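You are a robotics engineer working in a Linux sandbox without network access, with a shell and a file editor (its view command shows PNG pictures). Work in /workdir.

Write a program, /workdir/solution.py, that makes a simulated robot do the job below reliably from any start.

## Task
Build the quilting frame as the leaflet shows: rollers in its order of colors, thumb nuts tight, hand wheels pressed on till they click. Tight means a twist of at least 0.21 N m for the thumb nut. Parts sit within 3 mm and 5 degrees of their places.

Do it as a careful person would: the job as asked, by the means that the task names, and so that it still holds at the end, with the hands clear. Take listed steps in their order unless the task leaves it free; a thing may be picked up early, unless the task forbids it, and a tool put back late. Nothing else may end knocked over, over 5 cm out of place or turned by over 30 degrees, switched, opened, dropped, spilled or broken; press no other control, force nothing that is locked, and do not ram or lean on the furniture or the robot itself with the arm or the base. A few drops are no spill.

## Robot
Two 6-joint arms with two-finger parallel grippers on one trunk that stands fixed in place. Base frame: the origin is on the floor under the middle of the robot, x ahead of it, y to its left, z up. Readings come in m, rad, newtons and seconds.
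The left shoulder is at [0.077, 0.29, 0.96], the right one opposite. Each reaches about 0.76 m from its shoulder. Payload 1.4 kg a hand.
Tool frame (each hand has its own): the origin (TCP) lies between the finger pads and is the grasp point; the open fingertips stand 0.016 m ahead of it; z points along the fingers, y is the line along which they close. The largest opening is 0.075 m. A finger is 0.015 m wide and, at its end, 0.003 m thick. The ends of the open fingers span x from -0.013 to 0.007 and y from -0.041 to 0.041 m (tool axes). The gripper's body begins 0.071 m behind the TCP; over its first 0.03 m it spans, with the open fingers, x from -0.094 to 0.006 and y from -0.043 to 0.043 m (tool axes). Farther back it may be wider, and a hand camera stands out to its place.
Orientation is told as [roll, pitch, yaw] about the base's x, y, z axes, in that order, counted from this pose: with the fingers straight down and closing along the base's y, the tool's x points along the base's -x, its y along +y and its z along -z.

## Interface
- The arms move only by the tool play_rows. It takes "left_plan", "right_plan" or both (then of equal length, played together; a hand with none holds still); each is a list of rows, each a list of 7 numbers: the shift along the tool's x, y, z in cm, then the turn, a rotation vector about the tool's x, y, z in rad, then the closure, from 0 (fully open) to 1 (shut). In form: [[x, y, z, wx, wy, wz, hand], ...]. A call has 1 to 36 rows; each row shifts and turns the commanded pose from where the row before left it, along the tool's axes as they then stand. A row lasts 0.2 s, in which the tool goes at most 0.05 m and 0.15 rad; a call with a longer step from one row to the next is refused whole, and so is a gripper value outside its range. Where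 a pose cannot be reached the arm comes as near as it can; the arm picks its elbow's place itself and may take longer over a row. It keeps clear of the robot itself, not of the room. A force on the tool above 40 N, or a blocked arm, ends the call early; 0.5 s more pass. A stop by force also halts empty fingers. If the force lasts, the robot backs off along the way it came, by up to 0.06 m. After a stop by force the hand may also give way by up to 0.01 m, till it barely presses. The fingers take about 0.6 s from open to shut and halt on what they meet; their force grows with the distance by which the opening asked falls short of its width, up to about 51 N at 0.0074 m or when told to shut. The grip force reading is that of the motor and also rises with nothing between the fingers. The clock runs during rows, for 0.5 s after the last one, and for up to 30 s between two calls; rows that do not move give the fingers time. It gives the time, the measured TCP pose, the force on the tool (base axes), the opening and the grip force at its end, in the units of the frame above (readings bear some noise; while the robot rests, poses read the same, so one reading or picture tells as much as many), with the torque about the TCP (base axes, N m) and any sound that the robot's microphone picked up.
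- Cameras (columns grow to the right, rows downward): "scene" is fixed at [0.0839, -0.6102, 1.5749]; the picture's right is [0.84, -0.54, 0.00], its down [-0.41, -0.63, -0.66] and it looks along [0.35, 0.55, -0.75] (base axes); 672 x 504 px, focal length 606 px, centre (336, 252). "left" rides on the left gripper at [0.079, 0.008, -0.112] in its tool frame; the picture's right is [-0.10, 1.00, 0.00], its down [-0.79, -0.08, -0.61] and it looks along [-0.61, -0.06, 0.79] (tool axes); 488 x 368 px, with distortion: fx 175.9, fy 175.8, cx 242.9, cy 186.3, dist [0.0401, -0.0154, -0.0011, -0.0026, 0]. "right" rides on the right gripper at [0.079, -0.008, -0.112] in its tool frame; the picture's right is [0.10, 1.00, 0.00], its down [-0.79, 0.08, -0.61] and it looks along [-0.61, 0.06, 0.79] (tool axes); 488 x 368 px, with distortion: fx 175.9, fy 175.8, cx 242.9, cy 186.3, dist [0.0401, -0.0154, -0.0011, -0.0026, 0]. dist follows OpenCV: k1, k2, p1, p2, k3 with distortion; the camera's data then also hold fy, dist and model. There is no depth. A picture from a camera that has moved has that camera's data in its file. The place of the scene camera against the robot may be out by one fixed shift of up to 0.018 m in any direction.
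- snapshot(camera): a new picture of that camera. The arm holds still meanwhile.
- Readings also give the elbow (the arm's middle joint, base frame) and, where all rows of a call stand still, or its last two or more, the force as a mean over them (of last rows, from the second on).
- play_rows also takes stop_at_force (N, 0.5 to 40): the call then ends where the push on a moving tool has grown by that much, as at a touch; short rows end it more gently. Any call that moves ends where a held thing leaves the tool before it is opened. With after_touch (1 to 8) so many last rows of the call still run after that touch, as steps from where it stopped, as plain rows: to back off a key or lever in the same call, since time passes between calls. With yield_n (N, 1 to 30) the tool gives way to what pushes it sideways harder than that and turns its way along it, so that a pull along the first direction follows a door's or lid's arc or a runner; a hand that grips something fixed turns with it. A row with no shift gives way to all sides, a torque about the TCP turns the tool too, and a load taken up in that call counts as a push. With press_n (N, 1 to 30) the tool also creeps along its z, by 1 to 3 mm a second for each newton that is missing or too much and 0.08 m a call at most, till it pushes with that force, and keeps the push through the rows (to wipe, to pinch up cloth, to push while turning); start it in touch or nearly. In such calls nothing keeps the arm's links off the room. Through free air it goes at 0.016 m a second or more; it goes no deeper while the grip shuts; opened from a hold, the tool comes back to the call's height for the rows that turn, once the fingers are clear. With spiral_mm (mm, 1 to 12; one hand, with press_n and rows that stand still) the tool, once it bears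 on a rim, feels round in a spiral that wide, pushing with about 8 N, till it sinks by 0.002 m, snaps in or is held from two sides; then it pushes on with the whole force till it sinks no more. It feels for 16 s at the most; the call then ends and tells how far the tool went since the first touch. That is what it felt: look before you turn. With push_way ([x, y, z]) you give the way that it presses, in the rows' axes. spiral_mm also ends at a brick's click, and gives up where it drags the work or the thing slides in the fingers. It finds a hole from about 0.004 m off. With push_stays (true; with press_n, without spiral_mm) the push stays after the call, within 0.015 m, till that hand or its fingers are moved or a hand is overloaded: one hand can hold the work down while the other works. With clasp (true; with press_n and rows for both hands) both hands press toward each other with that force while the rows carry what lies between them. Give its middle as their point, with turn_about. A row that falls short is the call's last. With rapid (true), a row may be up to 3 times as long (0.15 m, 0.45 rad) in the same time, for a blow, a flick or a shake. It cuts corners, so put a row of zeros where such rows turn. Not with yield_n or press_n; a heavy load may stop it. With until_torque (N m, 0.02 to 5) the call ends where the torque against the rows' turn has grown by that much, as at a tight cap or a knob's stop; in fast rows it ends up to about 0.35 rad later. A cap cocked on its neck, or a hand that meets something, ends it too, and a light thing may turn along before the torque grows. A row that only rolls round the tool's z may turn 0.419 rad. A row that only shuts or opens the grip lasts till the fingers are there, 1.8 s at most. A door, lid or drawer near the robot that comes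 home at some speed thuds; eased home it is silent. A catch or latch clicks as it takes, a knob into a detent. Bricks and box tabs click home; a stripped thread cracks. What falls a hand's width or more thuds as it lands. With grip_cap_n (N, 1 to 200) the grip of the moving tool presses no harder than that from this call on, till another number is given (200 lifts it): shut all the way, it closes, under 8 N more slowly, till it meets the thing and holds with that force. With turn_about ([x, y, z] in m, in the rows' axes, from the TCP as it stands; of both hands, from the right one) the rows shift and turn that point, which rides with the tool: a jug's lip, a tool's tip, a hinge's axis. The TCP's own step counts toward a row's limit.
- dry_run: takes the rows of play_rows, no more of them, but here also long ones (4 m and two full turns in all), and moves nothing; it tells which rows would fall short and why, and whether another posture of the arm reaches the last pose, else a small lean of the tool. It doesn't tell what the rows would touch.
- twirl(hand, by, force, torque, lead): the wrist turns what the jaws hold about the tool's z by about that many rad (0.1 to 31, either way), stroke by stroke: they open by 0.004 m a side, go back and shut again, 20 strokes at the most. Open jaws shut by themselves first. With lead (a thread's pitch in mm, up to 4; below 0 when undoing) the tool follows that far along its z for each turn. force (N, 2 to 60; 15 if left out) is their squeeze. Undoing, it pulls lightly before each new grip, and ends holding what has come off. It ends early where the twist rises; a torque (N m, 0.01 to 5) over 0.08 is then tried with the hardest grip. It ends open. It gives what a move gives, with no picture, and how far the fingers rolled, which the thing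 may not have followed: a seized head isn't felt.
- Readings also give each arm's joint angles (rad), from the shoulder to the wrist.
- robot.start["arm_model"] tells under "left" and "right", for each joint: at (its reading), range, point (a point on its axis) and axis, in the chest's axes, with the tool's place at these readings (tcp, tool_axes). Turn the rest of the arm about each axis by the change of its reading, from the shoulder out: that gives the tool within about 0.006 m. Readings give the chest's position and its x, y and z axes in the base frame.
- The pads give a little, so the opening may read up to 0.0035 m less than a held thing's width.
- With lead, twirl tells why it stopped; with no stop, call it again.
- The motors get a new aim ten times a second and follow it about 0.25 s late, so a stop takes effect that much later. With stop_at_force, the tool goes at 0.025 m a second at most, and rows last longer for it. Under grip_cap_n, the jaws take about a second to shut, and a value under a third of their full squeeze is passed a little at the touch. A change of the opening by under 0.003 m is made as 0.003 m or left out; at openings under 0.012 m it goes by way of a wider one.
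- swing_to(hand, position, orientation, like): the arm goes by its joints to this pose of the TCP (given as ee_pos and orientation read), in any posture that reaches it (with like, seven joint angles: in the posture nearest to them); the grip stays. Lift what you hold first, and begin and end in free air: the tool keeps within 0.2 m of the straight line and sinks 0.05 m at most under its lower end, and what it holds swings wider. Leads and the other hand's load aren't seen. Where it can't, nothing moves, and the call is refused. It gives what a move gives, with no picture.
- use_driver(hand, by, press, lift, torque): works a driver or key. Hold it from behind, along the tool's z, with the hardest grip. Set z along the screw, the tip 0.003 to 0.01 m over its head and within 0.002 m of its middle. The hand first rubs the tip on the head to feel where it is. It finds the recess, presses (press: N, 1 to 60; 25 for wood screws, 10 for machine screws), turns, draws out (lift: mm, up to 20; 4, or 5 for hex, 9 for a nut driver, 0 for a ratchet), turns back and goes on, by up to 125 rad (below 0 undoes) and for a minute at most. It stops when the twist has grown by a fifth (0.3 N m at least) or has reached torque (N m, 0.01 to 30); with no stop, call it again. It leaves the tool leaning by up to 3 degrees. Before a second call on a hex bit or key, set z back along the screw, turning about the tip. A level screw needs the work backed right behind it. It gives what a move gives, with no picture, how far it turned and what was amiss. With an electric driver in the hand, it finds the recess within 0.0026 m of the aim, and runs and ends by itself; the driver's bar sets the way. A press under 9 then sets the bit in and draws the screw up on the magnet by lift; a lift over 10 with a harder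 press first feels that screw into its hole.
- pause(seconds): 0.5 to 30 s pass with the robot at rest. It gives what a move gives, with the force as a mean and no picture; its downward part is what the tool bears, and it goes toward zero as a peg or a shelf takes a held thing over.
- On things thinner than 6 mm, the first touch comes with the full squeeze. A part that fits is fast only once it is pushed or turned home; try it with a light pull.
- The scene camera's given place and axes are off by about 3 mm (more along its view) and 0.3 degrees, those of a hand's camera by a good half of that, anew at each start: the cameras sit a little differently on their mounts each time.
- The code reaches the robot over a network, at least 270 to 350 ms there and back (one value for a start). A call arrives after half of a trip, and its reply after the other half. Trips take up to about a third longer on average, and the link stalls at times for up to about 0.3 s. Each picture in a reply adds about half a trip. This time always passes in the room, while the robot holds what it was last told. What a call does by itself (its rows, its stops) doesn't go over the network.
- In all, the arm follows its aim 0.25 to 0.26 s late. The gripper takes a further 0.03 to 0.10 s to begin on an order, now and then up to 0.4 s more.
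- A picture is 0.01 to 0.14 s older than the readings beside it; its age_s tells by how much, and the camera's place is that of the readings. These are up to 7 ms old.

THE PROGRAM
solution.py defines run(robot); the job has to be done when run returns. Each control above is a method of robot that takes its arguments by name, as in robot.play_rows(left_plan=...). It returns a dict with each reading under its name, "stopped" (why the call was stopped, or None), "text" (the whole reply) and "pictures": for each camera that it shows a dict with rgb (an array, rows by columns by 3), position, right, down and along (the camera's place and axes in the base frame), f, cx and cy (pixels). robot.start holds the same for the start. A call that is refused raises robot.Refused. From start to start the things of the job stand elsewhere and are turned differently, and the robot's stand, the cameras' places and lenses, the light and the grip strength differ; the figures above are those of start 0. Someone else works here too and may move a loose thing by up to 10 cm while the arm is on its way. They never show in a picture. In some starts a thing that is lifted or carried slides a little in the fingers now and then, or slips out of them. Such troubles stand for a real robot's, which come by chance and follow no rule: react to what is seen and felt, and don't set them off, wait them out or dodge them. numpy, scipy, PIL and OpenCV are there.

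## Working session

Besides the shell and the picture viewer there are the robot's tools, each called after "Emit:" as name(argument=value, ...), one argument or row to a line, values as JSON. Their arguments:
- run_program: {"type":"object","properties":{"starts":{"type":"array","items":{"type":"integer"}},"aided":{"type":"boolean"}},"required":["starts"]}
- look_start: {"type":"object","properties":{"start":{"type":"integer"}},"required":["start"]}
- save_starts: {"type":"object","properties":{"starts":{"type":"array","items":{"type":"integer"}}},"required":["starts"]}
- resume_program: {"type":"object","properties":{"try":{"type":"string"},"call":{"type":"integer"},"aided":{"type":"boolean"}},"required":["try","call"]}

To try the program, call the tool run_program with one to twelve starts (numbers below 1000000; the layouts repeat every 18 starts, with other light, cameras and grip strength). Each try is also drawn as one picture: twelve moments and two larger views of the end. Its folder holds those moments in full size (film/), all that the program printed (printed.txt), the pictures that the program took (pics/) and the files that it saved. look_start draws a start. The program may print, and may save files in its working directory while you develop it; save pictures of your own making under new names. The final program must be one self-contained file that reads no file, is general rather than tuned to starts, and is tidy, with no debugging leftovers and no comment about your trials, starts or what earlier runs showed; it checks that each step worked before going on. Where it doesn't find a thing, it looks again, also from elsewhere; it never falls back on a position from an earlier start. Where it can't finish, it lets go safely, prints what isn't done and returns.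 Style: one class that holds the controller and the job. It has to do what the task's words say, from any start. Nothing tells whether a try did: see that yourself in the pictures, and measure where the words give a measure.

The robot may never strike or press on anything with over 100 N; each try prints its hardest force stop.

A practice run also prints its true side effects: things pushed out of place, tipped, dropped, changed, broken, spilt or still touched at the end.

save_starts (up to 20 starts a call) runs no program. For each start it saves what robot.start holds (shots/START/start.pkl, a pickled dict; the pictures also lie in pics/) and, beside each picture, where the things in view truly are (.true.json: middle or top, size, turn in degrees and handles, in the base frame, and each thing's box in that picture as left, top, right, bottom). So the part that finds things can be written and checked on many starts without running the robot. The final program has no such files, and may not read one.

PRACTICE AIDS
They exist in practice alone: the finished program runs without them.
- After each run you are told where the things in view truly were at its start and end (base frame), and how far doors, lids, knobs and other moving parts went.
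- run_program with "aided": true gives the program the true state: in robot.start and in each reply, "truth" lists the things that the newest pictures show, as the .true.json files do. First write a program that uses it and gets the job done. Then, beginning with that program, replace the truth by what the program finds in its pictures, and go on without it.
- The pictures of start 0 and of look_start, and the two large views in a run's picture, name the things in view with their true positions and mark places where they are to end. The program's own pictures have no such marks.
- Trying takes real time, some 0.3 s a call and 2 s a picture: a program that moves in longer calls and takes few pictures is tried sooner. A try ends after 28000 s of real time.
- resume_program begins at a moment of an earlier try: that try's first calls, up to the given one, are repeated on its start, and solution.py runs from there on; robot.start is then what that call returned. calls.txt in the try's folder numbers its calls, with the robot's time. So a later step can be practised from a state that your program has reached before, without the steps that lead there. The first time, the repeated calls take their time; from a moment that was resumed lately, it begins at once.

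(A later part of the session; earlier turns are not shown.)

```bash
cd /workdir && cat src/e_belief.py src/f_motion.py
```

```text
# ---------------------------------------------------------------- the builder

SLACK = spread(0.7, 0.15)
RESTING = np.array([1, 1, 0.02, 0.02, 0.02, 1])


class Trouble(Exception):
    """A step did not work out."""


class Builder:
    def __init__(self, robot):
        self.robot = robot
        self.reply = robot.start
        self.rng = np.random.default_rng(0)
        self.cov = np.zeros((0, 0))
        self.nodes, self.things = [], []
        self.table = self.base = self.home = None
        self.stages, self.heard = [], ""
        self.scene = self.add_node(make_view(robot.start["pictures"]["scene"]).T, None, spread(11, 0.3))
        self.arms = {name: self.add_arm(name) for name in ARMS}
        self.untaught = self.remember()

    # ------------------------------------------------------------ what is believed to be where

    def add_node(self, T, parent, sigma, **more):
        """A pose that the filter estimates, given in the frame of its parent."""
        n = len(self.cov)
        self.cov = np.pad(self.cov, (0, 6))
        self.cov[n:, n:] = np.diag(sigma ** 2)
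        self.nodes.append(Bag(T=T, parent=parent, at=slice(n, n + 6), arm=None))
        vars(self.nodes[-1]).update(more)
        return self.nodes[-1]

    def add_arm(self, name):
        """The chain from an arm's foot to its camera; the joints' node holds their offsets in place of a pose."""
        arm = Bag(name=name, foot=shift(*self.reply["chest position"]) @ SHOULDER[name], play=np.zeros(6), held=None)
        reading = self.reading(arm)
        arm.angles = arm.seen_at = posture(arm.foot, reading)
        arm.command, arm.bias, arm.trips, arm.opening, arm.closure = reading, np.zeros(6), 0, STROKE, 0.0
        arm.way_out = arm.grasp = None
        arm.mount = inv(reading) @ make_view(self.reply["pictures"][name]).T
        arm.root = self.add_node(arm.foot, None, spread((9, 5, 5), 0.8))
        arm.joints = self.add_node(np.zeros(6), arm.root, np.array([0.7, 1, 0.7, 2.6, 1.5, 1.2]) * DEG, arm=arm)
        arm.tool = self.add_node(np.eye(4), arm.joints, SLACK)
        arm.lens = self.add_node(arm.mount, arm.tool, spread((1.6, 1.3, 2), 0.2))
        return arm

    def add_thing(self, kind, T, sigma):
        self.things.append(self.add_node(T, None, sigma, kind=kind, lost=True, seat=None))
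        return self.things[-1]

    def all_of(self, *kinds):
        return [thing for thing in self.things if thing.kind in kinds]

    def present(self):
        """The things whose places are known."""
        return [thing for thing in self.things if not (thing.lost or thing.parent is self.base and self.base.lost)]

    def reading(self, arm):
        R = Rotation.from_euler("xyz", self.reply[arm.name + "_orientation"]).as_matrix()
        return frame(R, self.reply[arm.name + "_ee_pos"]) @ DOWN

    def bend(self, arm, angles):
        """What the joints truly stand at, less what they read."""
        return arm.joints.T + arm.play + droop(arm.foot, angles)

    def chain(self, node):
        """A node's pose in the world, and the twist that each entry of the filter's state gives it."""
        if node is None:
            return np.eye(4), np.zeros((6, len(self.cov)))
        above, effect = self.chain(node.parent)
        if node.arm:
            *joints, T = links(above, node.arm.angles + self.bend(node.arm, node.arm.angles))
            axes = np.array([F[:3, k] for F, k in zip(joints, JOINT_AXES)])
            effect[:, node.at] = np.c_[np.cross([F[:3, 3] for F in joints], axes), axes].T
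        else:
            T, R = above @ node.T, above[:3, :3]
            effect[:, node.at] = np.block([[R, np.cross(T[:3, 3], R.T).T], [0 * R, R]])
        return T, effect

    def pose(self, node):
        if node is None:
            return np.eye(4)
        if node.arm:
            return links(self.pose(node.parent), node.arm.angles + self.bend(node.arm, node.arm.angles))[-1]
        return self.pose(node.parent) @ node.T

    def loosen(self, node, sigma, axes=np.eye(3)):
        """Adds doubt to a pose, along axes that are given in its parent's frame."""
        root = np.kron(np.eye(2), axes) * sigma
        self.cov[node.at, node.at] += root @ root.T

    def attach(self, node, parent, sigma, T=None):
        """Hands a thing to a new parent, where it is or at the world pose T, and forgets how well that was known."""
        node.T = inv(self.pose(parent)) @ (self.pose(node) if T is None else T)
        node.parent = parent
        self.cov[node.at] = self.cov[:, node.at] = 0
        self.loosen(node, sigma)

    def correct(self, before, change):
        for node, T in zip(self.nodes, before):
            node.T = T + change[node.at] if node.arm else nudge(T, change[node.at])

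    def remember(self):
        return [node.T for node in self.nodes], self.cov.copy()

    def restore(self, poses, cov):
        self.correct(poses, np.zeros(len(cov)))
        self.cov = cov

    def forget_slack(self, arm):
        """The arm's local error fades as it moves away from where the last picture measured it."""
        kept = np.exp(-norm(arm.angles - arm.seen_at) / 0.5)
        arm.tool.T = nudge(np.eye(4), kept * gap(arm.tool.T, np.eye(4)))
        self.cov[arm.tool.at] *= kept
        self.cov[:, arm.tool.at] *= kept
        self.loosen(arm.tool, SLACK * np.sqrt(1.3 - kept ** 2))
        arm.seen_at = arm.angles

    def robot_bodies(self, camera):
        bodies = []
        for arm in self.arms.values():
            T = self.pose(arm.tool)
            bodies += [(T, PALM)] + [(T @ shift(0, side * arm.opening / 2, 0), FINGERS[side]) for side in FINGERS]
            if camera is not arm.lens:
                joints = links(arm.root.T, arm.angles + arm.joints.T)
                bodies += [(T, LENS)] + [(joints[i], solids) for i, solids in LIMBS.items()]
        return bodies

    def edges_in(self, view, camera, things):
        view.T = self.pose(camera)
        others = [thing for thing in self.things if not thing.lost and not any(thing is t for t in things)]
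        bodies = [(self.pose(thing), SHAPES[thing.kind]) for thing in things + others]
        return visible_edges(view, bodies + self.robot_bodies(camera) + [(self.table.T, self.table.backdrop)], len(things))

    def linearize(self, view, camera, things, edges):
        """Places the edges; returns the twist against the camera that the state gives each thing."""
        view.T, moved = self.chain(camera)
        poses, effects = zip(*map(self.chain, things))
        place_edges(view, edges, np.array(poses))
        return np.vstack([effect - moved for effect in effects])

    def fit(self, view, camera, things, least):
        """Lays the things' outlines on the picture and, if they match well enough, takes the result in."""
        before, change = [node.T for node in self.nodes], np.zeros(len(self.cov))
        edges = self.edges_in(view, camera, things)
        for thing in things:
            thing.shown = thing.match = thing.ends = 0
        for scale in (1, 0.3, 0, 0, 0):
            if edges.weight.sum() < 4:
                self.correct(before, 0 * change)
                return False
            effect = self.linearize(view, camera, things, edges)
            lever = np.zeros((len(edges.owner), len(things), 6))
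            lever[np.arange(len(lever)), edges.owner] = edges.lever
            lever = lever.reshape(len(lever), -1)
            link = self.cov @ effect.T
            prior = effect @ link
            if scale:
                sizes, modes = np.linalg.eig(prior @ (lever.T * edges.weight) @ lever / edges.weight.sum())
                order = [i for i in np.argsort(-sizes.real)[:7] if sizes[i].real * scale ** 2 > 0.25]
                if not order or sizes[order[0]].real * scale ** 2 < 0.8:
                    continue
                pull = (lever.T * edges.weight) @ lever @ modes[:, order].real
                moves = scale * link @ pull / np.sqrt(np.sum(pull * (prior @ pull), 0))
                change = change + moves @ search(view, edges, lever @ effect @ moves, self.rng)
                self.correct(before, change)
                edges = self.edges_in(view, camera, things)
                continue
            offset, trust = locate(view, edges, 2)
            aim, rest = offset + lever @ effect @ change, offset
            for width in (1, 0.5, 0.4):
                weight = edges.weight * trust / (1 + (rest / width) ** 2) ** 2 / 0.6 ** 2
                info = (lever.T * weight) @ lever
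                gain = link @ np.linalg.inv(np.eye(len(info)) + info @ prior)
                change = gain @ (lever.T * weight) @ aim
                rest = aim - lever @ effect @ change
            self.correct(before, change)
        good = edges.weight * np.minimum(2 * trust, 1) / (1 + (rest / 0.8) ** 4)
        for i, thing in enumerate(things):
            thing.shown = edges.weight[edges.owner == i].sum()
            thing.match = good[edges.owner == i].sum() / max(thing.shown, 1e-9)
            ends = (edges.owner == i) & (np.abs(edges.local[:, 0]) > 0.107)
            thing.ends = np.sum(good[ends] - 0.5 * edges.weight[ends])
        getattr(view, 'edges', []).append((edges, rest))  # DEV
        if good.sum() < least * edges.weight.sum():
            self.correct(before, 0 * change)
            return False
        self.cov = self.cov - gain @ info @ link.T
        self.cov = (self.cov + self.cov.T) / 2
        return True

    def doubt(self, thing):
        """How far off, roughly, the ends of a thing may be against its parent."""
        return np.sqrt(np.diag(self.cov)[thing.at] @ np.repeat([1, SIZES[thing.kind] ** 2], 3))

    def absorb(self, view, camera, least=0.35):
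        """Fits the well-known things together, which settles the camera, and then each doubtful one."""
        view.edges = []  # DEV
        things = sorted(self.present(), key=lambda thing: -SIZES[thing.kind])
        sure = [thing for thing in things if self.doubt(thing) < 3 * MM]
        for thing in sure:
            self.loosen(thing, spread(0.06, 0.02) * RESTING)
        doubtful = [thing for thing in things if not any(thing is t for t in sure)]
        view.settled = bool(sure) and self.fit(view, camera, sure, least)
        for thing in doubtful:
            view.settled |= self.fit(view, camera, [thing], 0.45)
        view.T = self.pose(camera)


    # ------------------------------------------------------------ moving the arms

    def set_angles(self, arm, reading):
        angles = posture(arm.foot, reading)
        arm.play = np.clip(arm.play - (angles - arm.angles), -BACKLASH, BACKLASH)
        arm.angles = angles

    def note(self, reply):
        """Takes in the readings of a reply; after a stop or a pose out of reach, the command is near the reading."""
        self.reply, self.heard = reply, self.heard + str(reply.get("heard", ""))
        for arm in self.arms.values():
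            reading = self.reading(arm)
            self.set_angles(arm, reading)
            arm.opening = reply[arm.name + "_opening"]
            if reply["stopped"] or any(key.startswith(arm.name + " hand out of reach") for key in reply):
                arm.command, arm.trips = reading, 0

    def angles_for(self, arm, T):
        """What the joints must read for the tool to truly stand at these poses."""
        true = posture(arm.root.T, T @ inv(arm.tool.T))
        return true - self.bend(arm, true)

    def play(self, courses, pace=0.04, still=0, **options):
        """Runs arms together through equally many postures; a course is (arm, postures) or has closures too."""
        ways = [[arm.command, *links(arm.foot, np.asarray(postures))[-1]] for arm, postures, *_ in courses]
        limits = (pace, (0.42 if options.get("rapid") else 0.14) * min(1, pace / 0.02))
        sizes = [[norm(gap(B, A).reshape(2, 3)) / limits for A, B in zip(way, way[1:])] for way in ways]
        counts = np.ceil(np.max(sizes, (0, 2))).clip(1).astype(int)
        plans = {}
        for (arm, postures, *closures), way in zip(courses, ways):
            closures = closures[0] if closures else [arm.closure] * len(postures)
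            poses = np.concatenate([[way[0]]] + [between(A, B, n) for A, B, n in zip(way, way[1:], counts)])
            steps = inv(poses[:-1]) @ poses[1:]
            turns = Rotation.from_matrix(steps[:, :3, :3]).as_rotvec()
            rows = np.c_[100 * steps[:, :3, 3], turns, np.repeat(closures, counts)].tolist()
            arm.command, arm.closure = way[-1], float(closures[-1])
            plans[arm.name + "_plan"] = rows + [[0.0] * 6 + [arm.closure]] * still
        for first in range(0, counts.sum() + still, 36):
            self.note(self.robot.play_rows(**{key: rows[first:first + 36] for key, rows in plans.items()}, **options))
            if self.reply["stopped"]:
                return False
        return True

    def steer(self, arm, T, pace=0.002, **options):
        """One slow step to the pose, commanded ahead by what the joints' friction holds back.

        The sticky wrist joints are left alone where they are nearly right; the others make up for them.
        """
        start, point = arm.angles, self.reading(arm)[:3, 3]
        need = self.angles_for(arm, T) - start
        moves = np.array([levers(arm.foot, start, point, way) for way in np.eye(3)])
        idle = need[3:] * (np.abs(need[3:]) < 0.006)
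        need += np.r_[np.linalg.solve(moves[:, :3], moves[:, 3:] @ idle), -idle]
        share = np.clip(np.abs(need) / 0.004, 0, 1)
        lead = np.clip(posture(arm.foot, arm.command) - start - arm.bias, -FRICTION, FRICTION)
        lead += share * (np.sign(need) * FRICTION - lead)
        done = self.play([(arm, [start + need + lead + arm.bias])], pace=pace, still=2, **options)
        arm.bias = np.clip(arm.bias + 0.1 * done * share * (start + need - arm.angles), -0.02, 0.02)
        return done

    def straight(self, moves, pace):
        """The courses that take each arm's tool along a straight line to its pose."""
        count = int(max(norm(gap(T, self.pose(arm.tool))[:3]) for arm, T in moves) / pace) + 1
        return [(arm, self.angles_for(arm, between(self.pose(arm.tool), T, count)).clip(JOINT_LOW, JOINT_HIGH) + arm.bias)
                for arm, T in moves]

    def glide(self, arm, T, pace=0.02, still=0):
        if not self.play(self.straight([(arm, T)], pace), 1.2 * pace, still):
            raise Trouble(f"the {arm.name} hand was stopped: {self.reply['stopped']}")

    def strain(self, arm, point, force, torque=0):
        """How far the joints must be commanded ahead for the hand to exert a force at a point, and a torque."""
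        return levers(arm.root.T, arm.angles + self.bend(arm, arm.angles), point, force, torque) / STIFFNESS

    def relax(self, arms):
        """Takes the strain off the arms: they are told to be where they are."""
        self.play([(arm, [arm.angles]) for arm in arms], pace=0.012, still=1)

    def set_jaws(self, openings, **options):
        """Opens or shuts each hand to its width and waits for the fingers."""
        self.play([(arm, [posture(arm.foot, arm.command)], [np.clip(1 - width / STROKE, 0, 1)])
                   for arm, width in openings], still=2, **options)

    def obstacles(self, without=(), arms=()):
        skipped = [*without, *(arm.held for arm in self.arms.values())]
        bodies = [(self.pose(t), SHAPES[t.kind]) for t in self.present() if not any(t is s for s in skipped)]
        bodies += [(self.table.T, self.table.fence), (np.eye(4), TRUNK)]
        for arm in arms:
            joints = links(arm.root.T, arm.angles + arm.joints.T)
            bodies += [(joints[-1], PALM + LENS)] + [(joints[i], solids) for i, solids in LIMBS.items()]
        return bodies

    def other(self, arm):
        return self.arms[ARMS[arm.name == ARMS[0]]]

    def load(self, arm):
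        """The surface of what the arm holds, in the tool's frame."""
        if arm.held is None:
            return np.zeros((0, 4))
        points = apply(arm.lens.T @ arm.held.T, SKINS[arm.held.kind])
        return np.c_[points, np.full(len(points), 0.008)]

    def route(self, arm, T, opening):
        """Postures from here to the pose: the plain swing of the joints, lifted and drawn in as far as needed."""
        start, end = arm.angles + self.bend(arm, arm.angles), posture(arm.root.T, T @ inv(arm.tool.T))
        plain = links(arm.root.T, np.linspace(start, end, 12))[-1]
        length = norm(np.diff(plain[:, :3, 3], axis=0)).sum() + 0.2 * np.abs(end - start).max()
        count = int(length / 0.03) + 2
        plain = links(arm.root.T, np.linspace(start, end, count))[-1]
        inward = unit((arm.root.T[:3, 3] - plain[:, :3, 3]) * (1, 1, 0))
        ease = np.sin(np.linspace(0, np.pi, count))[:, None] ** 0.7
        bodies, load, best = self.obstacles(arms=[self.other(arm)]), self.load(arm), (-9, None)
        for level, drawn in ((0, 0), (0.15, 0), (0.19, 0), (0.19, 0.05), (0.23, 0.05), (0.23, 0.12), (0.28, 0.16)):
            middle = plain.copy()
            middle[:, 2, 3] = np.maximum(middle[:, 2, 3], TABLE + level)
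            middle[:, :3, 3] += drawn * ease * inward
            rise, sink = (int(abs(middle[i, 2, 3] - plain[i, 2, 3]) / 0.03) + 1 for i in (0, -1))
            way = np.concatenate([[plain[0]], between(plain[0], middle[0], rise), middle[1:],
                                  between(middle[-1], plain[-1], sink)])
            way = posture(arm.root.T, way, min(start[2], end[2], -0.85)).clip(JOINT_LOW + 0.02, JOINT_HIGH - 0.02)
            way = way[np.r_[True, norm(np.diff(way, axis=0)) > 1e-4]]
            fine = (np.repeat(way, 2, 0)[1:] + np.repeat(way, 2, 0)[:-1]) / 2
            free = room(arm.root.T, fine, opening, bodies, load, extra=0.008)
            gone = np.r_[0, norm(np.diff(links(arm.root.T, fine)[-1][:, :3, 3], axis=0)).cumsum()] / 0.2
            wanted = np.minimum(np.minimum(free[0] + gone, free[-1] + gone[-1] - gone) - 0.05, 1)
            merit = min(1, 1 + np.min((free - wanted) / wanted.clip(0.3)))
            best = max(best, (merit - 0.3 * level - 0.3 * drawn, way), key=lambda option: option[0])
            if merit == 1:
                break
        if best[0] < 0.3:
            raise Trouble(f"the {arm.name} arm finds no free way")
        return best[1] - self.bend(arm, best[1])

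    def run_free(self, courses, pace):
        """Runs courses through free air; where the arms then come to rest tells what they are commanded to."""
        rests = []
        for arm, postures, *_ in courses:
            rests.append(arm.angles)
            for angles in postures:
                rests[-1] = np.clip(rests[-1], angles - FRICTION, angles + FRICTION)
        if not self.play(courses, pace, still=3):
            raise Trouble(f"an arm was stopped on its way: {self.reply['stopped']}")
        for (arm, *_), rest in zip(courses, rests):
            arm.trips, arm.bias, arm.way_out = arm.trips + 1, np.zeros(6), None
            drift = gap(self.reading(arm), links(arm.foot, rest)[-1])
            arm.command = nudge(arm.command, drift * (1 if norm(drift[:3]) > 0.008 else max(1 / arm.trips, 0.2)))

    def travel(self, arm, T, opening=None):
        """Goes through free space to the pose, the fingers meanwhile taking the opening."""
        closure = arm.closure if opening is None else np.clip(1 - opening / STROKE, 0, 1)
        way = self.route(arm, T, max(arm.opening, opening or 0))
        self.run_free([(arm, way, [arm.closure] * (len(way) // 2) + [closure] * (len(way) - len(way) // 2))], 0.045)

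    def withdraw(self, arms):
        """Draws the hands straight back out of the work, the way they came."""
        moves = [(arm, shift(*arm.way_out) @ self.pose(arm.tool)) for arm in arms if arm.way_out is not None]
        for _ in range(2):
            if any(norm(gap(T, self.pose(arm.tool))[:3]) > 0.009 for arm, T in moves):
                self.run_free(self.straight(moves, 0.015), 0.018)

    def park(self, arm):
        """Takes the hand out of the way, in front of its shoulder."""
        x, y, _ = apply(inv(self.table.T), arm.foot[:3, 3])
        T = self.table.T @ pointing((x + 0.22, y, 0.24), 0, 15 * DEG)
        if norm(gap(T, self.pose(arm.tool))[:3]) > 0.03:
            self.travel(arm, T)

    def snap(self, arm=None):
        """A picture from an arm's camera or the fixed one, with the robot's state when it was taken."""
        name = arm.name if arm else "scene"
        view = make_view(self.robot.snapshot(camera=name)["pictures"][name])
        if arm:
            self.set_angles(arm, view.T @ inv(arm.mount))
        view.arm, view.camera = arm, arm.lens if arm else self.scene
        view.state = [(a.angles, a.play, a.opening) for a in self.arms.values()]
        view.T, view.shares = self.pose(view.camera), None
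        return view

    @contextmanager
    def as_in(self, view):
        """For a while, the arms count as standing where they stood when the picture was taken."""
        def swap(states):
            before = [(arm.angles, arm.play, arm.opening) for arm in self.arms.values()]
            for arm, state in zip(self.arms.values(), states):
                arm.angles, arm.play, arm.opening = state
            return before

        now = swap(view.state)
        try:
            yield
        finally:
            swap(now)

    def study(self, view, least=0.35):
        with self.as_in(view):
            if view.arm:
                self.forget_slack(view.arm)
            self.absorb(view, view.camera, least)
        return view

    def look(self, arm=None):
        return self.study(self.snap(arm))
```

```bash
cd /workdir && cat src/g_finding.py src/h_handling.py
```

```text
    # ------------------------------------------------------------ finding things

    def prepare(self, view):
        """Notes for each pixel the height of the nearest known body, and which paint it shows."""
        with self.as_in(view):
            view.T = self.pose(view.camera)
            known = [(self.pose(t), SHAPES[t.kind]) for t in self.present()]
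            bodies = known + self.robot_bodies(view.camera)
        grid = np.stack(np.meshgrid(*(np.arange(1.5, n, 4) for n in view.size)), -1)
        ways = rays(view, grid.reshape(-1, 2))
        depth, body, _, _ = cast(view.T[:3, 3], ways, bodies)
        height = np.where(body >= len(known), 9, np.where(body < 0, 0, view.T[2, 3] + depth * ways[:, 2]))
        height = height.reshape(grid.shape[:2]).astype(np.float32)
        view.cover = cv2.dilate(cv2.resize(height, view.size.tolist(), interpolation=cv2.INTER_NEAREST), np.ones((3, 3)))
        if view.shares is None:
            view.shares = paint_shares(view)

    def find_table(self, views):
        """The table's frame lies on its top, square to the edge that faces the robot, and over the robot's middle."""
        xs, ys = np.arange(-0.1, 1, 0.004), np.arange(-1, 1, 0.004)
        for view in views:
            self.prepare(view)
        share, _ = plan_view(views, PAINT["table"], [shift(0, 0, TABLE)], xs, ys)
        rows, columns = np.nonzero(cv2.morphologyEx(np.uint8(share > 0.5), cv2.MORPH_OPEN, np.ones((5, 5))))
        if len(rows) < 1500:
            raise Trouble("the table is not in view")
        edges = []
        for angle in np.arange(-75, 75, 0.5) * DEG:
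            ahead, aside = turn(Z, -angle)[:2, :2] @ (xs[rows], ys[columns])
            near = np.percentile(ahead, 0.3)
            edges.append(((near > 0.15) * len(np.unique(np.rint(aside[ahead < near + 0.008] / 0.01))), angle, near))
        longest = max(edges)[0]
        angle, near = np.median([edge[1:] for edge in edges if edge[0] >= 0.95 * longest], 0)
        T = turn(Z, angle) @ shift(0, 0, TABLE)
        self.table = Bag(T=T, near=near, backdrop=[box((near, near + 0.5), both(1), (-0.03, 0), "table")],
                         fence=[box((-0.4, near), (0.44, 1), (-0.5, 0.32), "unknown")])

    def view_of(self, point, yaw=None, distance=0.3):
        """A picture of a place from above, by the free hand that gets there best; without a yaw, from any side."""
        yaw = self.rng.uniform(-1, 1) if yaw is None else yaw
        offers = []
        for arm in self.arms.values():
            swing = np.arctan2(*(point - arm.foot[:3, 3])[1::-1])
            options = list(itertools.product(np.arange(-60, 61, 15) * DEG, np.arange(0, 50, 10) * DEG))
            poses = np.array([pointing(point, swing + a, tilt) @ shift(0.28 * distance - 0.079, 0, 0.112 - 0.96 * distance)
                              for a, tilt in options])
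            angles = posture(arm.root.T, poses)
            free = room(arm.root.T, angles, STROKE, self.obstacles(), self.load(arm), extra=0.02)
            merit = np.minimum(np.minimum(comfort(angles), free), 1) - 0.2 * (arm.held is not None)
            offers += [(m - 0.3 * tilt - 0.2 * abs(a - yaw) - 0.3 * norm(point - arm.foot[:3, 3]), arm, T)
                       for m, (a, tilt), T in zip(merit, options, poses) if m > 0.5]
        if not offers:
            return self.snap()
        _, arm, T = max(offers, key=lambda offer: offer[0])
        self.park(self.other(arm))
        self.travel(arm, T, None if arm.held else STROKE)
        return self.snap(arm)

    def sweep(self, yaws):
        """Pictures all along the table."""
        views = [self.view_of(apply(self.table.T, (self.table.near + 0.19, y, 0)), yaw)
                 for y, yaw in zip(np.linspace(-0.38, 0.42, len(yaws)), yaws)]
        return views + [self.snap()]

    def propose(self, kind, rest, views, count, area):
        """The likeliest poses of a thing that rests this way, by where its paints show in the plan view."""
        cell = 0.002 if SIZES[kind] < 0.05 else 0.003
        xs, ys = np.arange(self.table.near - 0.04, self.table.near + 0.5, cell), np.arange(-0.56, 0.66, cell)
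        marks = []
        for solid in MARKS[kind]:
            corners = apply(rest, solid.corners)
            low, high = corners[:, 2].min(), corners[:, 2].max()
            planes = [self.table.T @ shift(0, 0, low + part * (high - low)) for part in (0.3, 0.8)]
            share, seen = plan_view(views, solid.paint, planes, xs, ys)
            marks.append((corners, np.where(seen > 0, share, 0.15).astype(np.float32)))
        round_ = SIZES[kind] < 0.05 and abs(rest[2, 2]) > 0.9
        span = (-9, 10) if kind == "leaflet" else (0, 1 if round_ else 360 if len(marks) > 1 or abs(rest[2, 2]) < 0.9 else 180)
        yaws = np.arange(*span, 3 if SIZES[kind] > 0.05 else 20) * DEG
        best, best_yaw = np.full((2, len(xs), len(ys)), -1.0)
        for yaw in yaws:
            merit = np.mean([cv2.filter2D(share, -1, stencil(apply(turn(Z, yaw), corners), cell))
                             for corners, share in marks], 0)
            best_yaw[merit > best], best = yaw, np.maximum(best, merit)
        grid, poses = np.stack(np.meshgrid(xs, ys, indexing="ij"), -1), []
        if area:
            within = inv(area[0]) @ self.table.T
            best[np.any(np.abs(grid @ within[:2, :2].T + within[:2, 3]) > area[1], -1)] = -1
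        while len(poses) < count and best.max() > (0.35 * poses[0][0] if poses else 0.05):
            at = np.unravel_index(best.argmax(), best.shape)
            poses.append((best[at], self.table.T @ shift(*grid[at], 0) @ turn(Z, best_yaw[at]) @ rest))
            along, across = np.moveaxis((grid - grid[at]) @ turn(Z, best_yaw[at])[:2, :2], -1, 0)
            best[(np.abs(along) < 0.012 + 0.7 * SIZES[kind]) & (np.abs(across) < 0.02)] = -1
        return poses

    def richest(self, views, things):
        """The pictures, those first that show most of the things."""
        def shown(view):
            with self.as_in(view):
                return self.edges_in(view, view.camera, things).weight.sum()
        return sorted(views, key=shown, reverse=True)

    def try_place(self, thing, T, views, free=RESTING):
        """Fits the thing near a pose in the pictures that show it best; gives the match, and changes nothing."""
        before = self.remember()
        self.attach(thing, None, ROUGH[thing.kind] * free, T)
        trial = Bag(good=0, shown=0, ends=0)
        for view in self.richest(views, [thing])[:3]:
            with self.as_in(view):
                self.fit(view, view.camera, [thing], 0.35)
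            trial.good += thing.match * thing.shown
            trial.shown += thing.shown
            trial.ends += thing.ends
        trial.T, trial.match = thing.T, trial.good / (trial.shown + 8)
        self.restore(*before)
        return trial

    def find(self, things, views, rests, hints=(), free=RESTING):
        """Looks for lost things of one kind in the pictures; a roller lies the way round that its ends fit better."""
        kind = things[0].kind
        for view in views:
            self.prepare(view)
        offers, taken = [], [self.pose(thing) for thing in self.all_of(kind) if not thing.lost]
        proposals = [pair for rest, area in rests for pair in self.propose(kind, rest, views, len(things) + 1, area)]
        for merit, T in sorted(proposals, key=lambda pair: -pair[0])[:10] + [(0.2, T) for T in hints]:
            twins = [T, T @ turn(Z, np.pi)] if kind in COLORS else [T]
            trials = sorted((self.try_place(things[0], twin, views, free) for twin in twins), key=lambda trial: -trial.ends)
            trials[0].merit = trials[0].match + 0.5 * merit
            offers.append(trials[0])
        offers.sort(key=lambda offer: -offer.merit)
        self.offers = offers  # DEV
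        for offer in offers:
            lost = [thing for thing in things if thing.lost]
            apart = all(norm(apply(inv(T), offer.T[:3, 3]) / (SIZES[kind], 0.015, 1)) > 1 for T in taken)
            if lost and apart and offer.match > 0.38 and offer.merit > 0.58:
                self.attach(lost[0], None, 0.4 * ROUGH[kind] * free, offer.T)
                lost[0].lost = False
                taken.append(offer.T)

    def find_cradle(self, cradle, views):
        """The cradle lies under the rollers."""
        rollers = [thing for thing in self.things if thing.kind in COLORS and not thing.lost]
        trials = [self.try_place(cradle, roller.T @ shift(0, y, -CRADLE_AXIS), views)
                  for roller in rollers[:1] for y in SLOTS]
        best = max(trials, key=lambda trial: trial.match, default=None)
        if best and best.match > 0.35:
            self.attach(cradle, None, spread(1.5, 1) * RESTING, best.T)
            cradle.lost = False

    def calibrate(self, views):
        """Learns the errors of arms and cameras afresh from the things found so far."""
        poses, cov = self.untaught
        self.restore(poses, np.pad(cov, (0, len(self.cov) - len(cov))))
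        for k in (X, Y):
            together = [node.at.start + k for node in [self.scene] + [arm.root for arm in self.arms.values()]]
            self.cov[np.ix_(together, together)] += 0.008 ** 2
        found = [thing for thing in self.things if not thing.lost]
        for thing in found:
            self.loosen(thing, spread(1.5, 0.5) * RESTING)
        for view in self.richest(views, found):
            self.study(view, least=0.55)

    # ------------------------------------------------------------ choosing grasps

    def judge(self, arm, tools, rise, opening=0, bodies=None):
        """The merit, up to 1, of tool poses that are reached from the rise; a level push should spare the wrist."""
        angles, above = (self.angles_for(arm, poses) for poses in (tools, shift(*rise) @ tools))
        headroom = (apply(tools, HAND_CORNERS)[..., Z].min(-1) - TABLE) / 0.007
        merit = np.minimum(np.minimum(comfort(angles), comfort(above)), np.minimum(headroom, 1))
        good = merit > 0.15
        if bodies and good.any():
            free = room(arm.root.T, posture(arm.root.T, tools[good]), np.broadcast_to(opening, good.shape)[good], bodies)
            merit[good] = np.minimum(merit[good], free / 0.7)
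        strain = levers(arm.root.T, angles, tools[..., :3, 3], unit(np.array(rise)) * (1, 1, 0))[..., 3:]
        askew = tools[..., :3, Y] @ unit(np.array(rise))
        return merit - 0.02 * (angles[..., 4] ** 2 + angles[..., 5] ** 2) - 4 * np.abs(strain).max(-1) - 0.2 * askew ** 2

    def rate(self, arm, kind, T, rise=HOVER * UP, spare=GRASP_GAP, bodies=None, tables=GRASPS):
        """The merit of each grasp on each twin of a thing at this pose; under a washer, the fingers must miss its rib."""
        table = tables[kind]
        tools = T @ TWINS[kind] @ table.pose[:, None]
        merit = self.judge(arm, tools, rise, jaws_for(table, spare)[:, None], bodies and bodies + [(T, SHAPES[kind])])
        if bodies and kind == "washer" and T[2, 3] < TABLE + 2 * RIB_TOP:
            merit = np.minimum(merit, self.judge(arm, tools, rise, table.width[:, None], bodies))
        return merit

    def plan_carry(self, kind, start, goal, rise, bodies, arms, free=False, tables=GRASPS):
        """The arm and grasp that best take a thing from one pose to another, where there may be nothing in the way."""
        plans = []
        for arm in arms:
            taking = self.rate(arm, kind, start, bodies=bodies, tables=tables)
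            if taking.max() > 0.15:
                giving = self.rate(arm, kind, goal, rise, RELEASE_GAP, None if free else bodies, tables)
                merit = np.minimum(taking.max(1), giving.max(1))
                i = np.argmax(merit - tables[kind].cost + 0.2 * (taking.max(1) + giving.max(1)) - (merit < 0.15))
                plans.append(Bag(arm=arm, merit=merit[i], grasp=tables[kind][i],
                                 start=TWINS[kind][taking[i].argmax()], goal=TWINS[kind][giving[i].argmax()]))
        return max(plans, key=lambda plan: plan.merit - 25 * plan.grasp.sink, default=Bag(merit=-1))

    def free_places(self, thing, drops):
        """Pairs of poses, clear of all else, in which the thing could be let go and come to rest, and a toll for each."""
        kind, bodies, places = thing.kind, self.obstacles([thing]), []
        lifted = [(shift(0, 0, 0.03) @ T, solids) for T, solids in bodies]
        for rolls in [(0, 0)] + drops:
            drop, rest = (resting(SHAPES[kind], roll) for roll in rolls)
            yaws = [0] if kind in ROUND and not rolls[0] else np.arange(0, 360, 45) * DEG
            for x, y, yaw in itertools.product((0.045, 0.09, 0.14, 0.2), np.arange(-0.36, 0.37, 0.06), yaws):
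                T = self.table.T @ shift(self.table.near + x, y, 0) @ turn(Z, yaw)
                points = apply(T @ rest, SKINS[kind][::3])
                on_table = apply(inv(self.table.T), points)[:, 0].min() > self.table.near + 0.015
                if on_table and clearance(points + 0.03 * UP, lifted).min() > 0.022:
                    places.append((T @ drop, T @ rest, 0.1 * (rolls[0] != rolls[1] or kind == "washer")))
        if kind == "washer":
            taken = [self.pose(other)[:3, 3] for other in self.loose(kind) if other is not thing]
            ribs = [strip.T @ T for strip in self.all_of("strip") if not strip.lost for T in HOLDERS[kind][2]]
            places += [(T, T, 0) for T in ribs if all(norm(T[:3, 3] - point) > 0.035 for point in taken)]
        if not places:
            raise Trouble(f"there is no room on the table for the {kind}")
        return map(np.array, zip(*places))

    def plan_stopover(self, thing, goal, rise):
        """The first move of the best way to the goal over the table: for a new grasp, the other hand or to set it upright.

        The places are first rated as if nothing stood near them, and in full only as they come to look best.
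        """
        kind, bodies, start = thing.kind, self.obstacles([thing]), self.pose(thing)
        fallen = kind in DROPS and start[2, 2] < 0.9
        tables = ALL_GRASPS if fallen else GRASPS
        drops, rests, tolls = self.free_places(thing, DROPS[kind] if fallen else [])

        def merits(T, *more, bodies=None):
            return np.array([self.rate(arm, kind, T, *more, bodies=bodies, tables=tables).max(1) - 0.5 * tables[kind].cost
                             for arm in self.arms.values()], np.float32)

        def shared(a, b):
            return np.minimum(a, b).max((-1, -2))

        leaving, arriving = merits(start, bodies=bodies), merits(goal, rise, RELEASE_GAP, bodies=bodies)
        arriving[:, len(GRASPS[kind]):] = -1
        giving, taking = np.array([merits(T) for T in drops]), np.array([merits(T) for T in rests])
        links_, checked = np.array([shared(row, giving) for row in taking]), set()
        while True:
            first, value = shared(leaving, giving) - tolls, shared(taking, arriving)
            for _ in range(3):
                value = np.maximum(value, np.minimum(links_ - tolls, value).max(1) * 0.8)
            best = np.argmax(np.minimum(first, value) + 0.1 * (first + value) - 0.3 * norm((rests - start)[:, :3, 3]))
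            if best in checked:
                merit = min(first[best], value[best])
                plan = self.plan_carry(kind, start, drops[best], HOVER * UP, bodies, self.arms.values(), tables=tables)
                return Bag(thing=thing, plan=plan, drop=drops[best], rest=rests[best], merit=min(merit, plan.merit))
            giving[best] = merits(drops[best], HOVER * UP, RELEASE_GAP, bodies=bodies)
            taking[best] = merits(rests[best], bodies=bodies)
            links_[best], links_[:, best] = shared(taking[best], giving), shared(taking, giving[best])
            checked.add(best)

    # ------------------------------------------------------------ taking and setting down

    def step(self, arm, T):
        if not self.steer(arm, T):
            raise Trouble(f"the {arm.name} hand was stopped: {self.reply['stopped']}")

    def sight(self, arm, thing):
        """Makes sure that the thing still lies where the hand is about to take it."""
        before = self.pose(thing)
        self.loosen(thing, spread(2.5, 1.5) * RESTING * (thing.seat is None))
        self.look(arm)
        if thing.shown > 5 and thing.match < 0.3 and thing.seat is None:
            thing.lost = True
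            raise Trouble(f"the {thing.kind} is no longer in its place")
        if norm(gap(self.pose(thing), before)[:3]) > 0.008 and thing.seat is None:
            raise Trouble(f"the {thing.kind} has moved")

    def reach_for(self, thing, plan, hover=HOVER):
        """Brings the open fingers round the thing as planned."""
        arm, way = plan.arm, along_pads(self.pose(thing) @ plan.start @ plan.grasp.pose, UP)

        def target(height):
            return shift(*way * height / way[Z]) @ self.pose(thing) @ plan.start @ plan.grasp.pose

        arm.grasp = plan.grasp
        self.travel(arm, target(hover), jaws_for(plan.grasp, GRASP_GAP))
        self.sight(arm, thing)
        top = apply(self.pose(thing), SKINS[thing.kind])[:, 2].max()
        above = max(top + 0.004 - apply(target(0), FINGER_SKINS[1][:, :3])[:, 2].min(), 0.006)
        arm.way_out = hover * way
        self.glide(arm, target(above + 0.008))
        self.step(arm, target(above))
        self.sight(arm, thing)
        for height in (0.5 * above, -plan.grasp.sink):
            self.step(arm, target(height))
        if gap(self.pose(arm.tool), target(0))[Z] > 0.006:
            raise Trouble(f"the fingers do not get down beside the {thing.kind}")

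    @staticmethod
    def grips(arm):
        return abs(arm.opening - arm.grasp.width + 0.0015) < 0.003

    def take(self, thing, plan):
        """Grips the thing as planned and lifts it, off the studs or its journal if it is on the frame."""
        arm = plan.arm
        self.park(self.other(arm))
        self.reach_for(thing, plan)
        self.set_jaws([(arm, 0)])
        if not self.grips(arm):
            self.loosen(thing, ROUGH[thing.kind] * RESTING)
            raise Trouble(f"the fingers shut to {arm.opening:.4f} m on the {thing.kind}")
        arm.way_out = max(HOVER, (STUD_TOP + 0.02 - thing.T[2, 3]) * (thing.parent is self.base)) * UP
        if thing.kind == "wheel" and self.seat_near(thing, 0.02):
            arm.way_out = self.pose(self.base)[:3, :3] @ RIGHT * 0.04
        held = inv(self.pose(arm.tool)) @ self.pose(thing) @ plan.start
        self.attach(thing, arm.lens, spread(0.8, 1), self.pose(arm.tool) @ self.squared(held, plan.grasp.pose))
        arm.held, thing.seat = thing, None
        self.withdraw([arm])
        self.look_at_held(arm)

    @staticmethod
    def squared(held, grasp):
        """A thing's pose in the tool's frame once the pads have left it only its offset along them from the grasp."""
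        offset = held @ grasp
        return shift(*offset[:3, 3] * (1, 0, 1)) @ turn(Y, np.arctan2(offset[0, 2], offset[2, 2])) @ inv(grasp)

    def look_at_held(self, arm, slide=1, far=False):
        """Looks at what the hand holds, allowing that it has slid along the pads: a little, or even far if that fits better."""
        thing, pads = arm.held, arm.lens.T[:3, :3].T
        if not self.grips(arm):
            raise Trouble(f"the {thing.kind} has slipped from the fingers")
        views = [self.snap(arm)] + ([self.snap()] if far and thing.kind not in ROUND else [])
        near, wide = slide * spread((1, 0.1, 1), (0.1, 1.5, 0.1)), spread((5, 0.3, 5), (0.3, 6, 0.3))
        (poses, cov), trials = self.remember(), []
        for sigma, order in [(near, views)] + [(wide, views), (wide, views[::-1])] * far:
            self.restore(poses, cov.copy())
            self.loosen(thing, sigma, pads)
            merit = 0
            for view in order:
                self.study(view)
                merit += (thing.match - 0.5) * thing.shown + (sigma is near) * (2 + 0.04 * thing.shown)
            trials.append((merit, self.remember()))
        self.restore(*max(trials, key=lambda trial: trial[0])[1])
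        if far: self.say("HELD", thing.kind, [(round(m, 1), (gap(st[0][self.nodes.index(thing) if 0 else [n is thing for n in self.nodes].index(True)], poses[[n is thing for n in self.nodes].index(True)]) * U).round(1)) for m, st in trials])  # DEV
        return self.study(views[0]) if far else views[0]

    def tool_for(self, arm, T):
        """The tool's pose that brings what it holds to T."""
        return T @ inv(arm.lens.T @ arm.held.T)

    def release(self, arm, parent=None, T=None):
        thing = arm.held
        self.attach(thing, parent, spread(1.5, 1.5) * RESTING, T)
        arm.held, arm.way_out = None, 0.05 * along_pads(self.pose(arm.tool), arm.way_out)
        self.set_jaws([(arm, jaws_for(arm.grasp, RELEASE_GAP))])
        self.withdraw([arm])

    def set_down(self, arm, drop, rest):
        """Lets what the hand holds go on the table in the one pose, and sees it come to rest in the other."""
        thing = arm.held
        self.travel(arm, shift(0, 0, 0.03) @ self.tool_for(arm, drop))
        self.look_at_held(arm, far=True)
        arm.way_out = HOVER * UP
        for height in (0.012, 0.004, -0.001):
            self.step(arm, shift(0, 0, height) @ self.tool_for(arm, drop))
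        self.release(arm, None, shift(*gap(self.pose(thing), drop)[:2], 0) @ rest)
        self.sight(arm, thing)
```

```bash
cd /workdir && cat src/i_job.py
```

```text
    # ------------------------------------------------------------ the survey

    def search_for(self, kind, views):
        """Looks in the pictures for the lost things of a kind, in their holder if they have one."""
        lost = [thing for thing in self.all_of(kind) if thing.lost]
        holder, extent, places = HOLDERS.get(kind, (None, None, ()))
        holders = [thing.T for thing in self.all_of(holder) if not thing.lost]
        if lost and kind == "cradle":
            self.find_cradle(lost[0], views)
        elif lost and holders:
            self.find(lost, views, [(RESTS[kind][0], (holders[0], extent))], [holders[0] @ T for T in places])
        elif lost and kind != "washer":
            self.find(lost, views, [(RESTS[kind][0], None)])

    def survey(self):
        """Finds the table and all that is on it, and learns the robot's errors on the way."""
        for group in INVENTORY:
            for kind, count in group.items():
                for _ in range(count):
                    self.add_thing(kind, np.eye(4), SLACK)
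        (self.base,), (leaflet,) = self.all_of("base"), self.all_of("leaflet")
        views = [self.snap()]
        self.find_table(views)
        self.table.fence.append(box((self.table.near + 0.32, 1), (-0.4, 0.3), (0, 0.3), "unknown"))
        for yaws in ((-20, 15, -20, 20, -15, 10), (20, -20, 20, -15, 25, -20, 30), (0, -40, 40, -40, 0)):
            views += self.sweep(np.array(yaws) * DEG)
            for group in INVENTORY:
                for kind in group:
                    self.search_for(kind, views)
                self.calibrate(views)
            if not any(thing.lost for thing in self.things):
                break
        if self.base.lost or leaflet.lost:
            raise Trouble("the base or the leaflet is not to be found")
        self.home = self.pose(self.base)
        sheet = inv(self.table.T) @ leaflet.T @ shift(-0.004, 0, 0) @ turn(Y, LEAFLET_LEAN)
        self.table.fence[-1] = box((0, 0.1), both(LEAFLET_WIDTH / 2 + 0.01), (0, LEAFLET_LENGTH + 0.01), "unknown", sheet)
        self.table.backdrop.append(self.table.fence[-1])
        leaflet.lost = True
        self.stages = make_stages(self.read_leaflet(leaflet.T, views))

    def read_leaflet(self, T, views):
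        """The rollers' colors, from the tape on, as the leaflet's view from above shows them against its paper."""
        sheet, readings = T @ turn(Y, LEAFLET_LEAN - 90 * DEG), []
        for _ in range(4):
            for view, offset in itertools.product(views, np.arange(-8, 9, 2) * MM):
                pixels = plane_pixels(view, sheet, STRIPES + offset, STRIPE_MIDDLE + np.arange(-16, 80, 2) * MM)
                tones = cv2.remap(view.tone, pixels, None, cv2.INTER_LINEAR)
                inks = np.median(tones[:, :17], 1) - np.median(tones[:, 34:], (0, 1))
                readings += [(norm(inks - [INKS[color] for color in order]).max(), order)
                             for order in itertools.permutations(COLORS)]
            self.say("LEAFLET", sorted(readings)[0], min(r for r in readings if r[1] != min(readings)[1]))  # DEV
            if min(readings)[0] < 0.25:
                return min(readings)[1]
            views = [self.study(self.view_of(apply(T, (-0.05, STRIPE_MIDDLE, 0)), distance=0.25))]
        raise Trouble("the leaflet cannot be read")

    # ------------------------------------------------------------ drawing the frame into reach

    def loose(self, kind):
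        return [thing for thing in self.all_of(kind) if not thing.lost and thing.seat is None]

    def frame_parts(self):
        return [thing for thing in self.things if thing is self.base or thing.parent is self.base]

    def stands(self):
        """The poses to which the frame can slide without touching anything or leaving the table."""
        now = self.pose(self.base)
        rim = skin(SHAPES["base"][:1], 0.012)
        rim = rim[np.any(np.abs(rim[:, :2]) > (0.11, 0.122), 1)] + (0, 0, 0.01)
        bodies = [(shift(0, 0, 0.01) @ T, solids) for T, solids in self.obstacles(self.frame_parts())]
        least = min(0.012, clearance(apply(now, rim), bodies).min() - MM)
        middle = apply(inv(self.table.T), self.home[:3, 3])
        for x, y, yaw in itertools.product(np.arange(-0.09, 0.01, 0.015), (0.02, 0, -0.02, -0.04, -0.07, -0.1),
                                           (26, 18, 9, 0, -9, -18, -24)):
            T = self.table.T @ shift(*(middle + (x, y, 0))) @ turn(Z, yaw * DEG)
            points = apply(between(now, T, 7), rim)
            inside = apply(inv(self.table.T), points[-1])[:, 0].min() > self.table.near
            if inside and clearance(points.reshape(-1, 3), bodies).min() > least:
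                yield T

    def best_stand(self, fittings, favored):
        """Where the frame should stand for the arms to reach all these fittings with ease."""
        takings = {}
        for kind, arm in itertools.product({fitting.kind for fitting in fittings}, self.arms.values()):
            merits = [self.rate(arm, kind, self.pose(t), bodies=self.obstacles([t])).max(1) for t in self.loose(kind)]
            takings[kind, arm.name] = np.maximum(np.mean(np.clip(merits or [1], 0, 1), 0), 0.4 * (kind == "wheel"))

        def ease(T):
            merits = []
            for f in fittings:
                givings = {name: self.rate(arm, f.kind, T @ f.goal, T[:3, :3] @ f.rise) for name, arm in self.arms.items()}
                merits.append(max(np.max(np.minimum(takings[f.kind, name], giving.max(1)) - 0.5 * GRASPS[f.kind].cost)
                                  for name, giving in givings.items()))
                if f.kind == "nut":
                    merits[-1] = min(3 * merits[-1], 2 * self.plan_strokes(T @ f.seat).merit)
            return (min(merits) + np.mean(merits)) / 2

        options = [(ease(T) - 0.1 - norm(gap(T, favored) * (1, 1, 1, 0, 0, 0.2)), T) for T in self.stands()]
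        self.options = options + [(ease(favored), favored)]  # DEV
        return max([(ease(favored), favored)] + options, key=lambda option: option[0])[1]

    def slide_frame(self, goal):
        """Takes the frame by its sides and slides it to the goal; the soft arms are led on by what they lag."""
        now, plans = self.pose(self.base), []
        if norm(gap(goal, now) * (1, 1, 1, 0, 0, 0.15)) < 0.015:
            return
        for arm, side in zip(self.arms.values(), (1, -1)):
            part = max((t for t in self.all_of("cheek", "rail") if t.seat is not None and side * t.T[1, 3] > 0),
                       key=lambda t: t.T[2, 3])
            plan = self.plan_carry(part.kind, now @ part.T, goal @ part.T, HOVER * UP, self.obstacles([part]), [arm], True)
            if plan.merit < 0.2:
                return
            plans.append((part, plan))
        arms = [plan.arm for _, plan in plans]
        for part, plan in plans:
            self.reach_for(part, plan)
        self.set_jaws([(arm, 0) for arm in arms])
        start = now = self.pose(self.base)
        holds = [inv(now) @ self.pose(arm.tool) for arm in arms]
        aim = goal
        for _ in range(2):
            way = between(start, aim, int(norm(gap(aim, start) * (1, 1, 1, 0, 0, 0.15)) / 0.008) + 1)
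            if not self.play([(arm, self.angles_for(arm, way @ hold)) for arm, hold in zip(arms, holds)], 0.012, 2):
                break
            lag = np.mean([gap(goal, self.pose(arm.tool) @ inv(hold)) for arm, hold in zip(arms, holds)], 0)
            start, aim = aim, nudge(aim, 0.8 * lag * (1, 1, 0, 0, 0, 1))
        self.relax(arms)
        moved = np.mean([gap(self.pose(arm.tool) @ inv(hold), now) for arm, hold in zip(arms, holds)], 0)
        self.attach(self.base, None, spread(3, 1.5) * RESTING, nudge(now, moved * (1, 1, 0, 0, 0, 1)))
        self.set_jaws([(arm, 0.02 + 2 * GRASP_GAP) for arm in arms])
        self.withdraw(arms)
        for arm in arms:
            self.look(arm)
```

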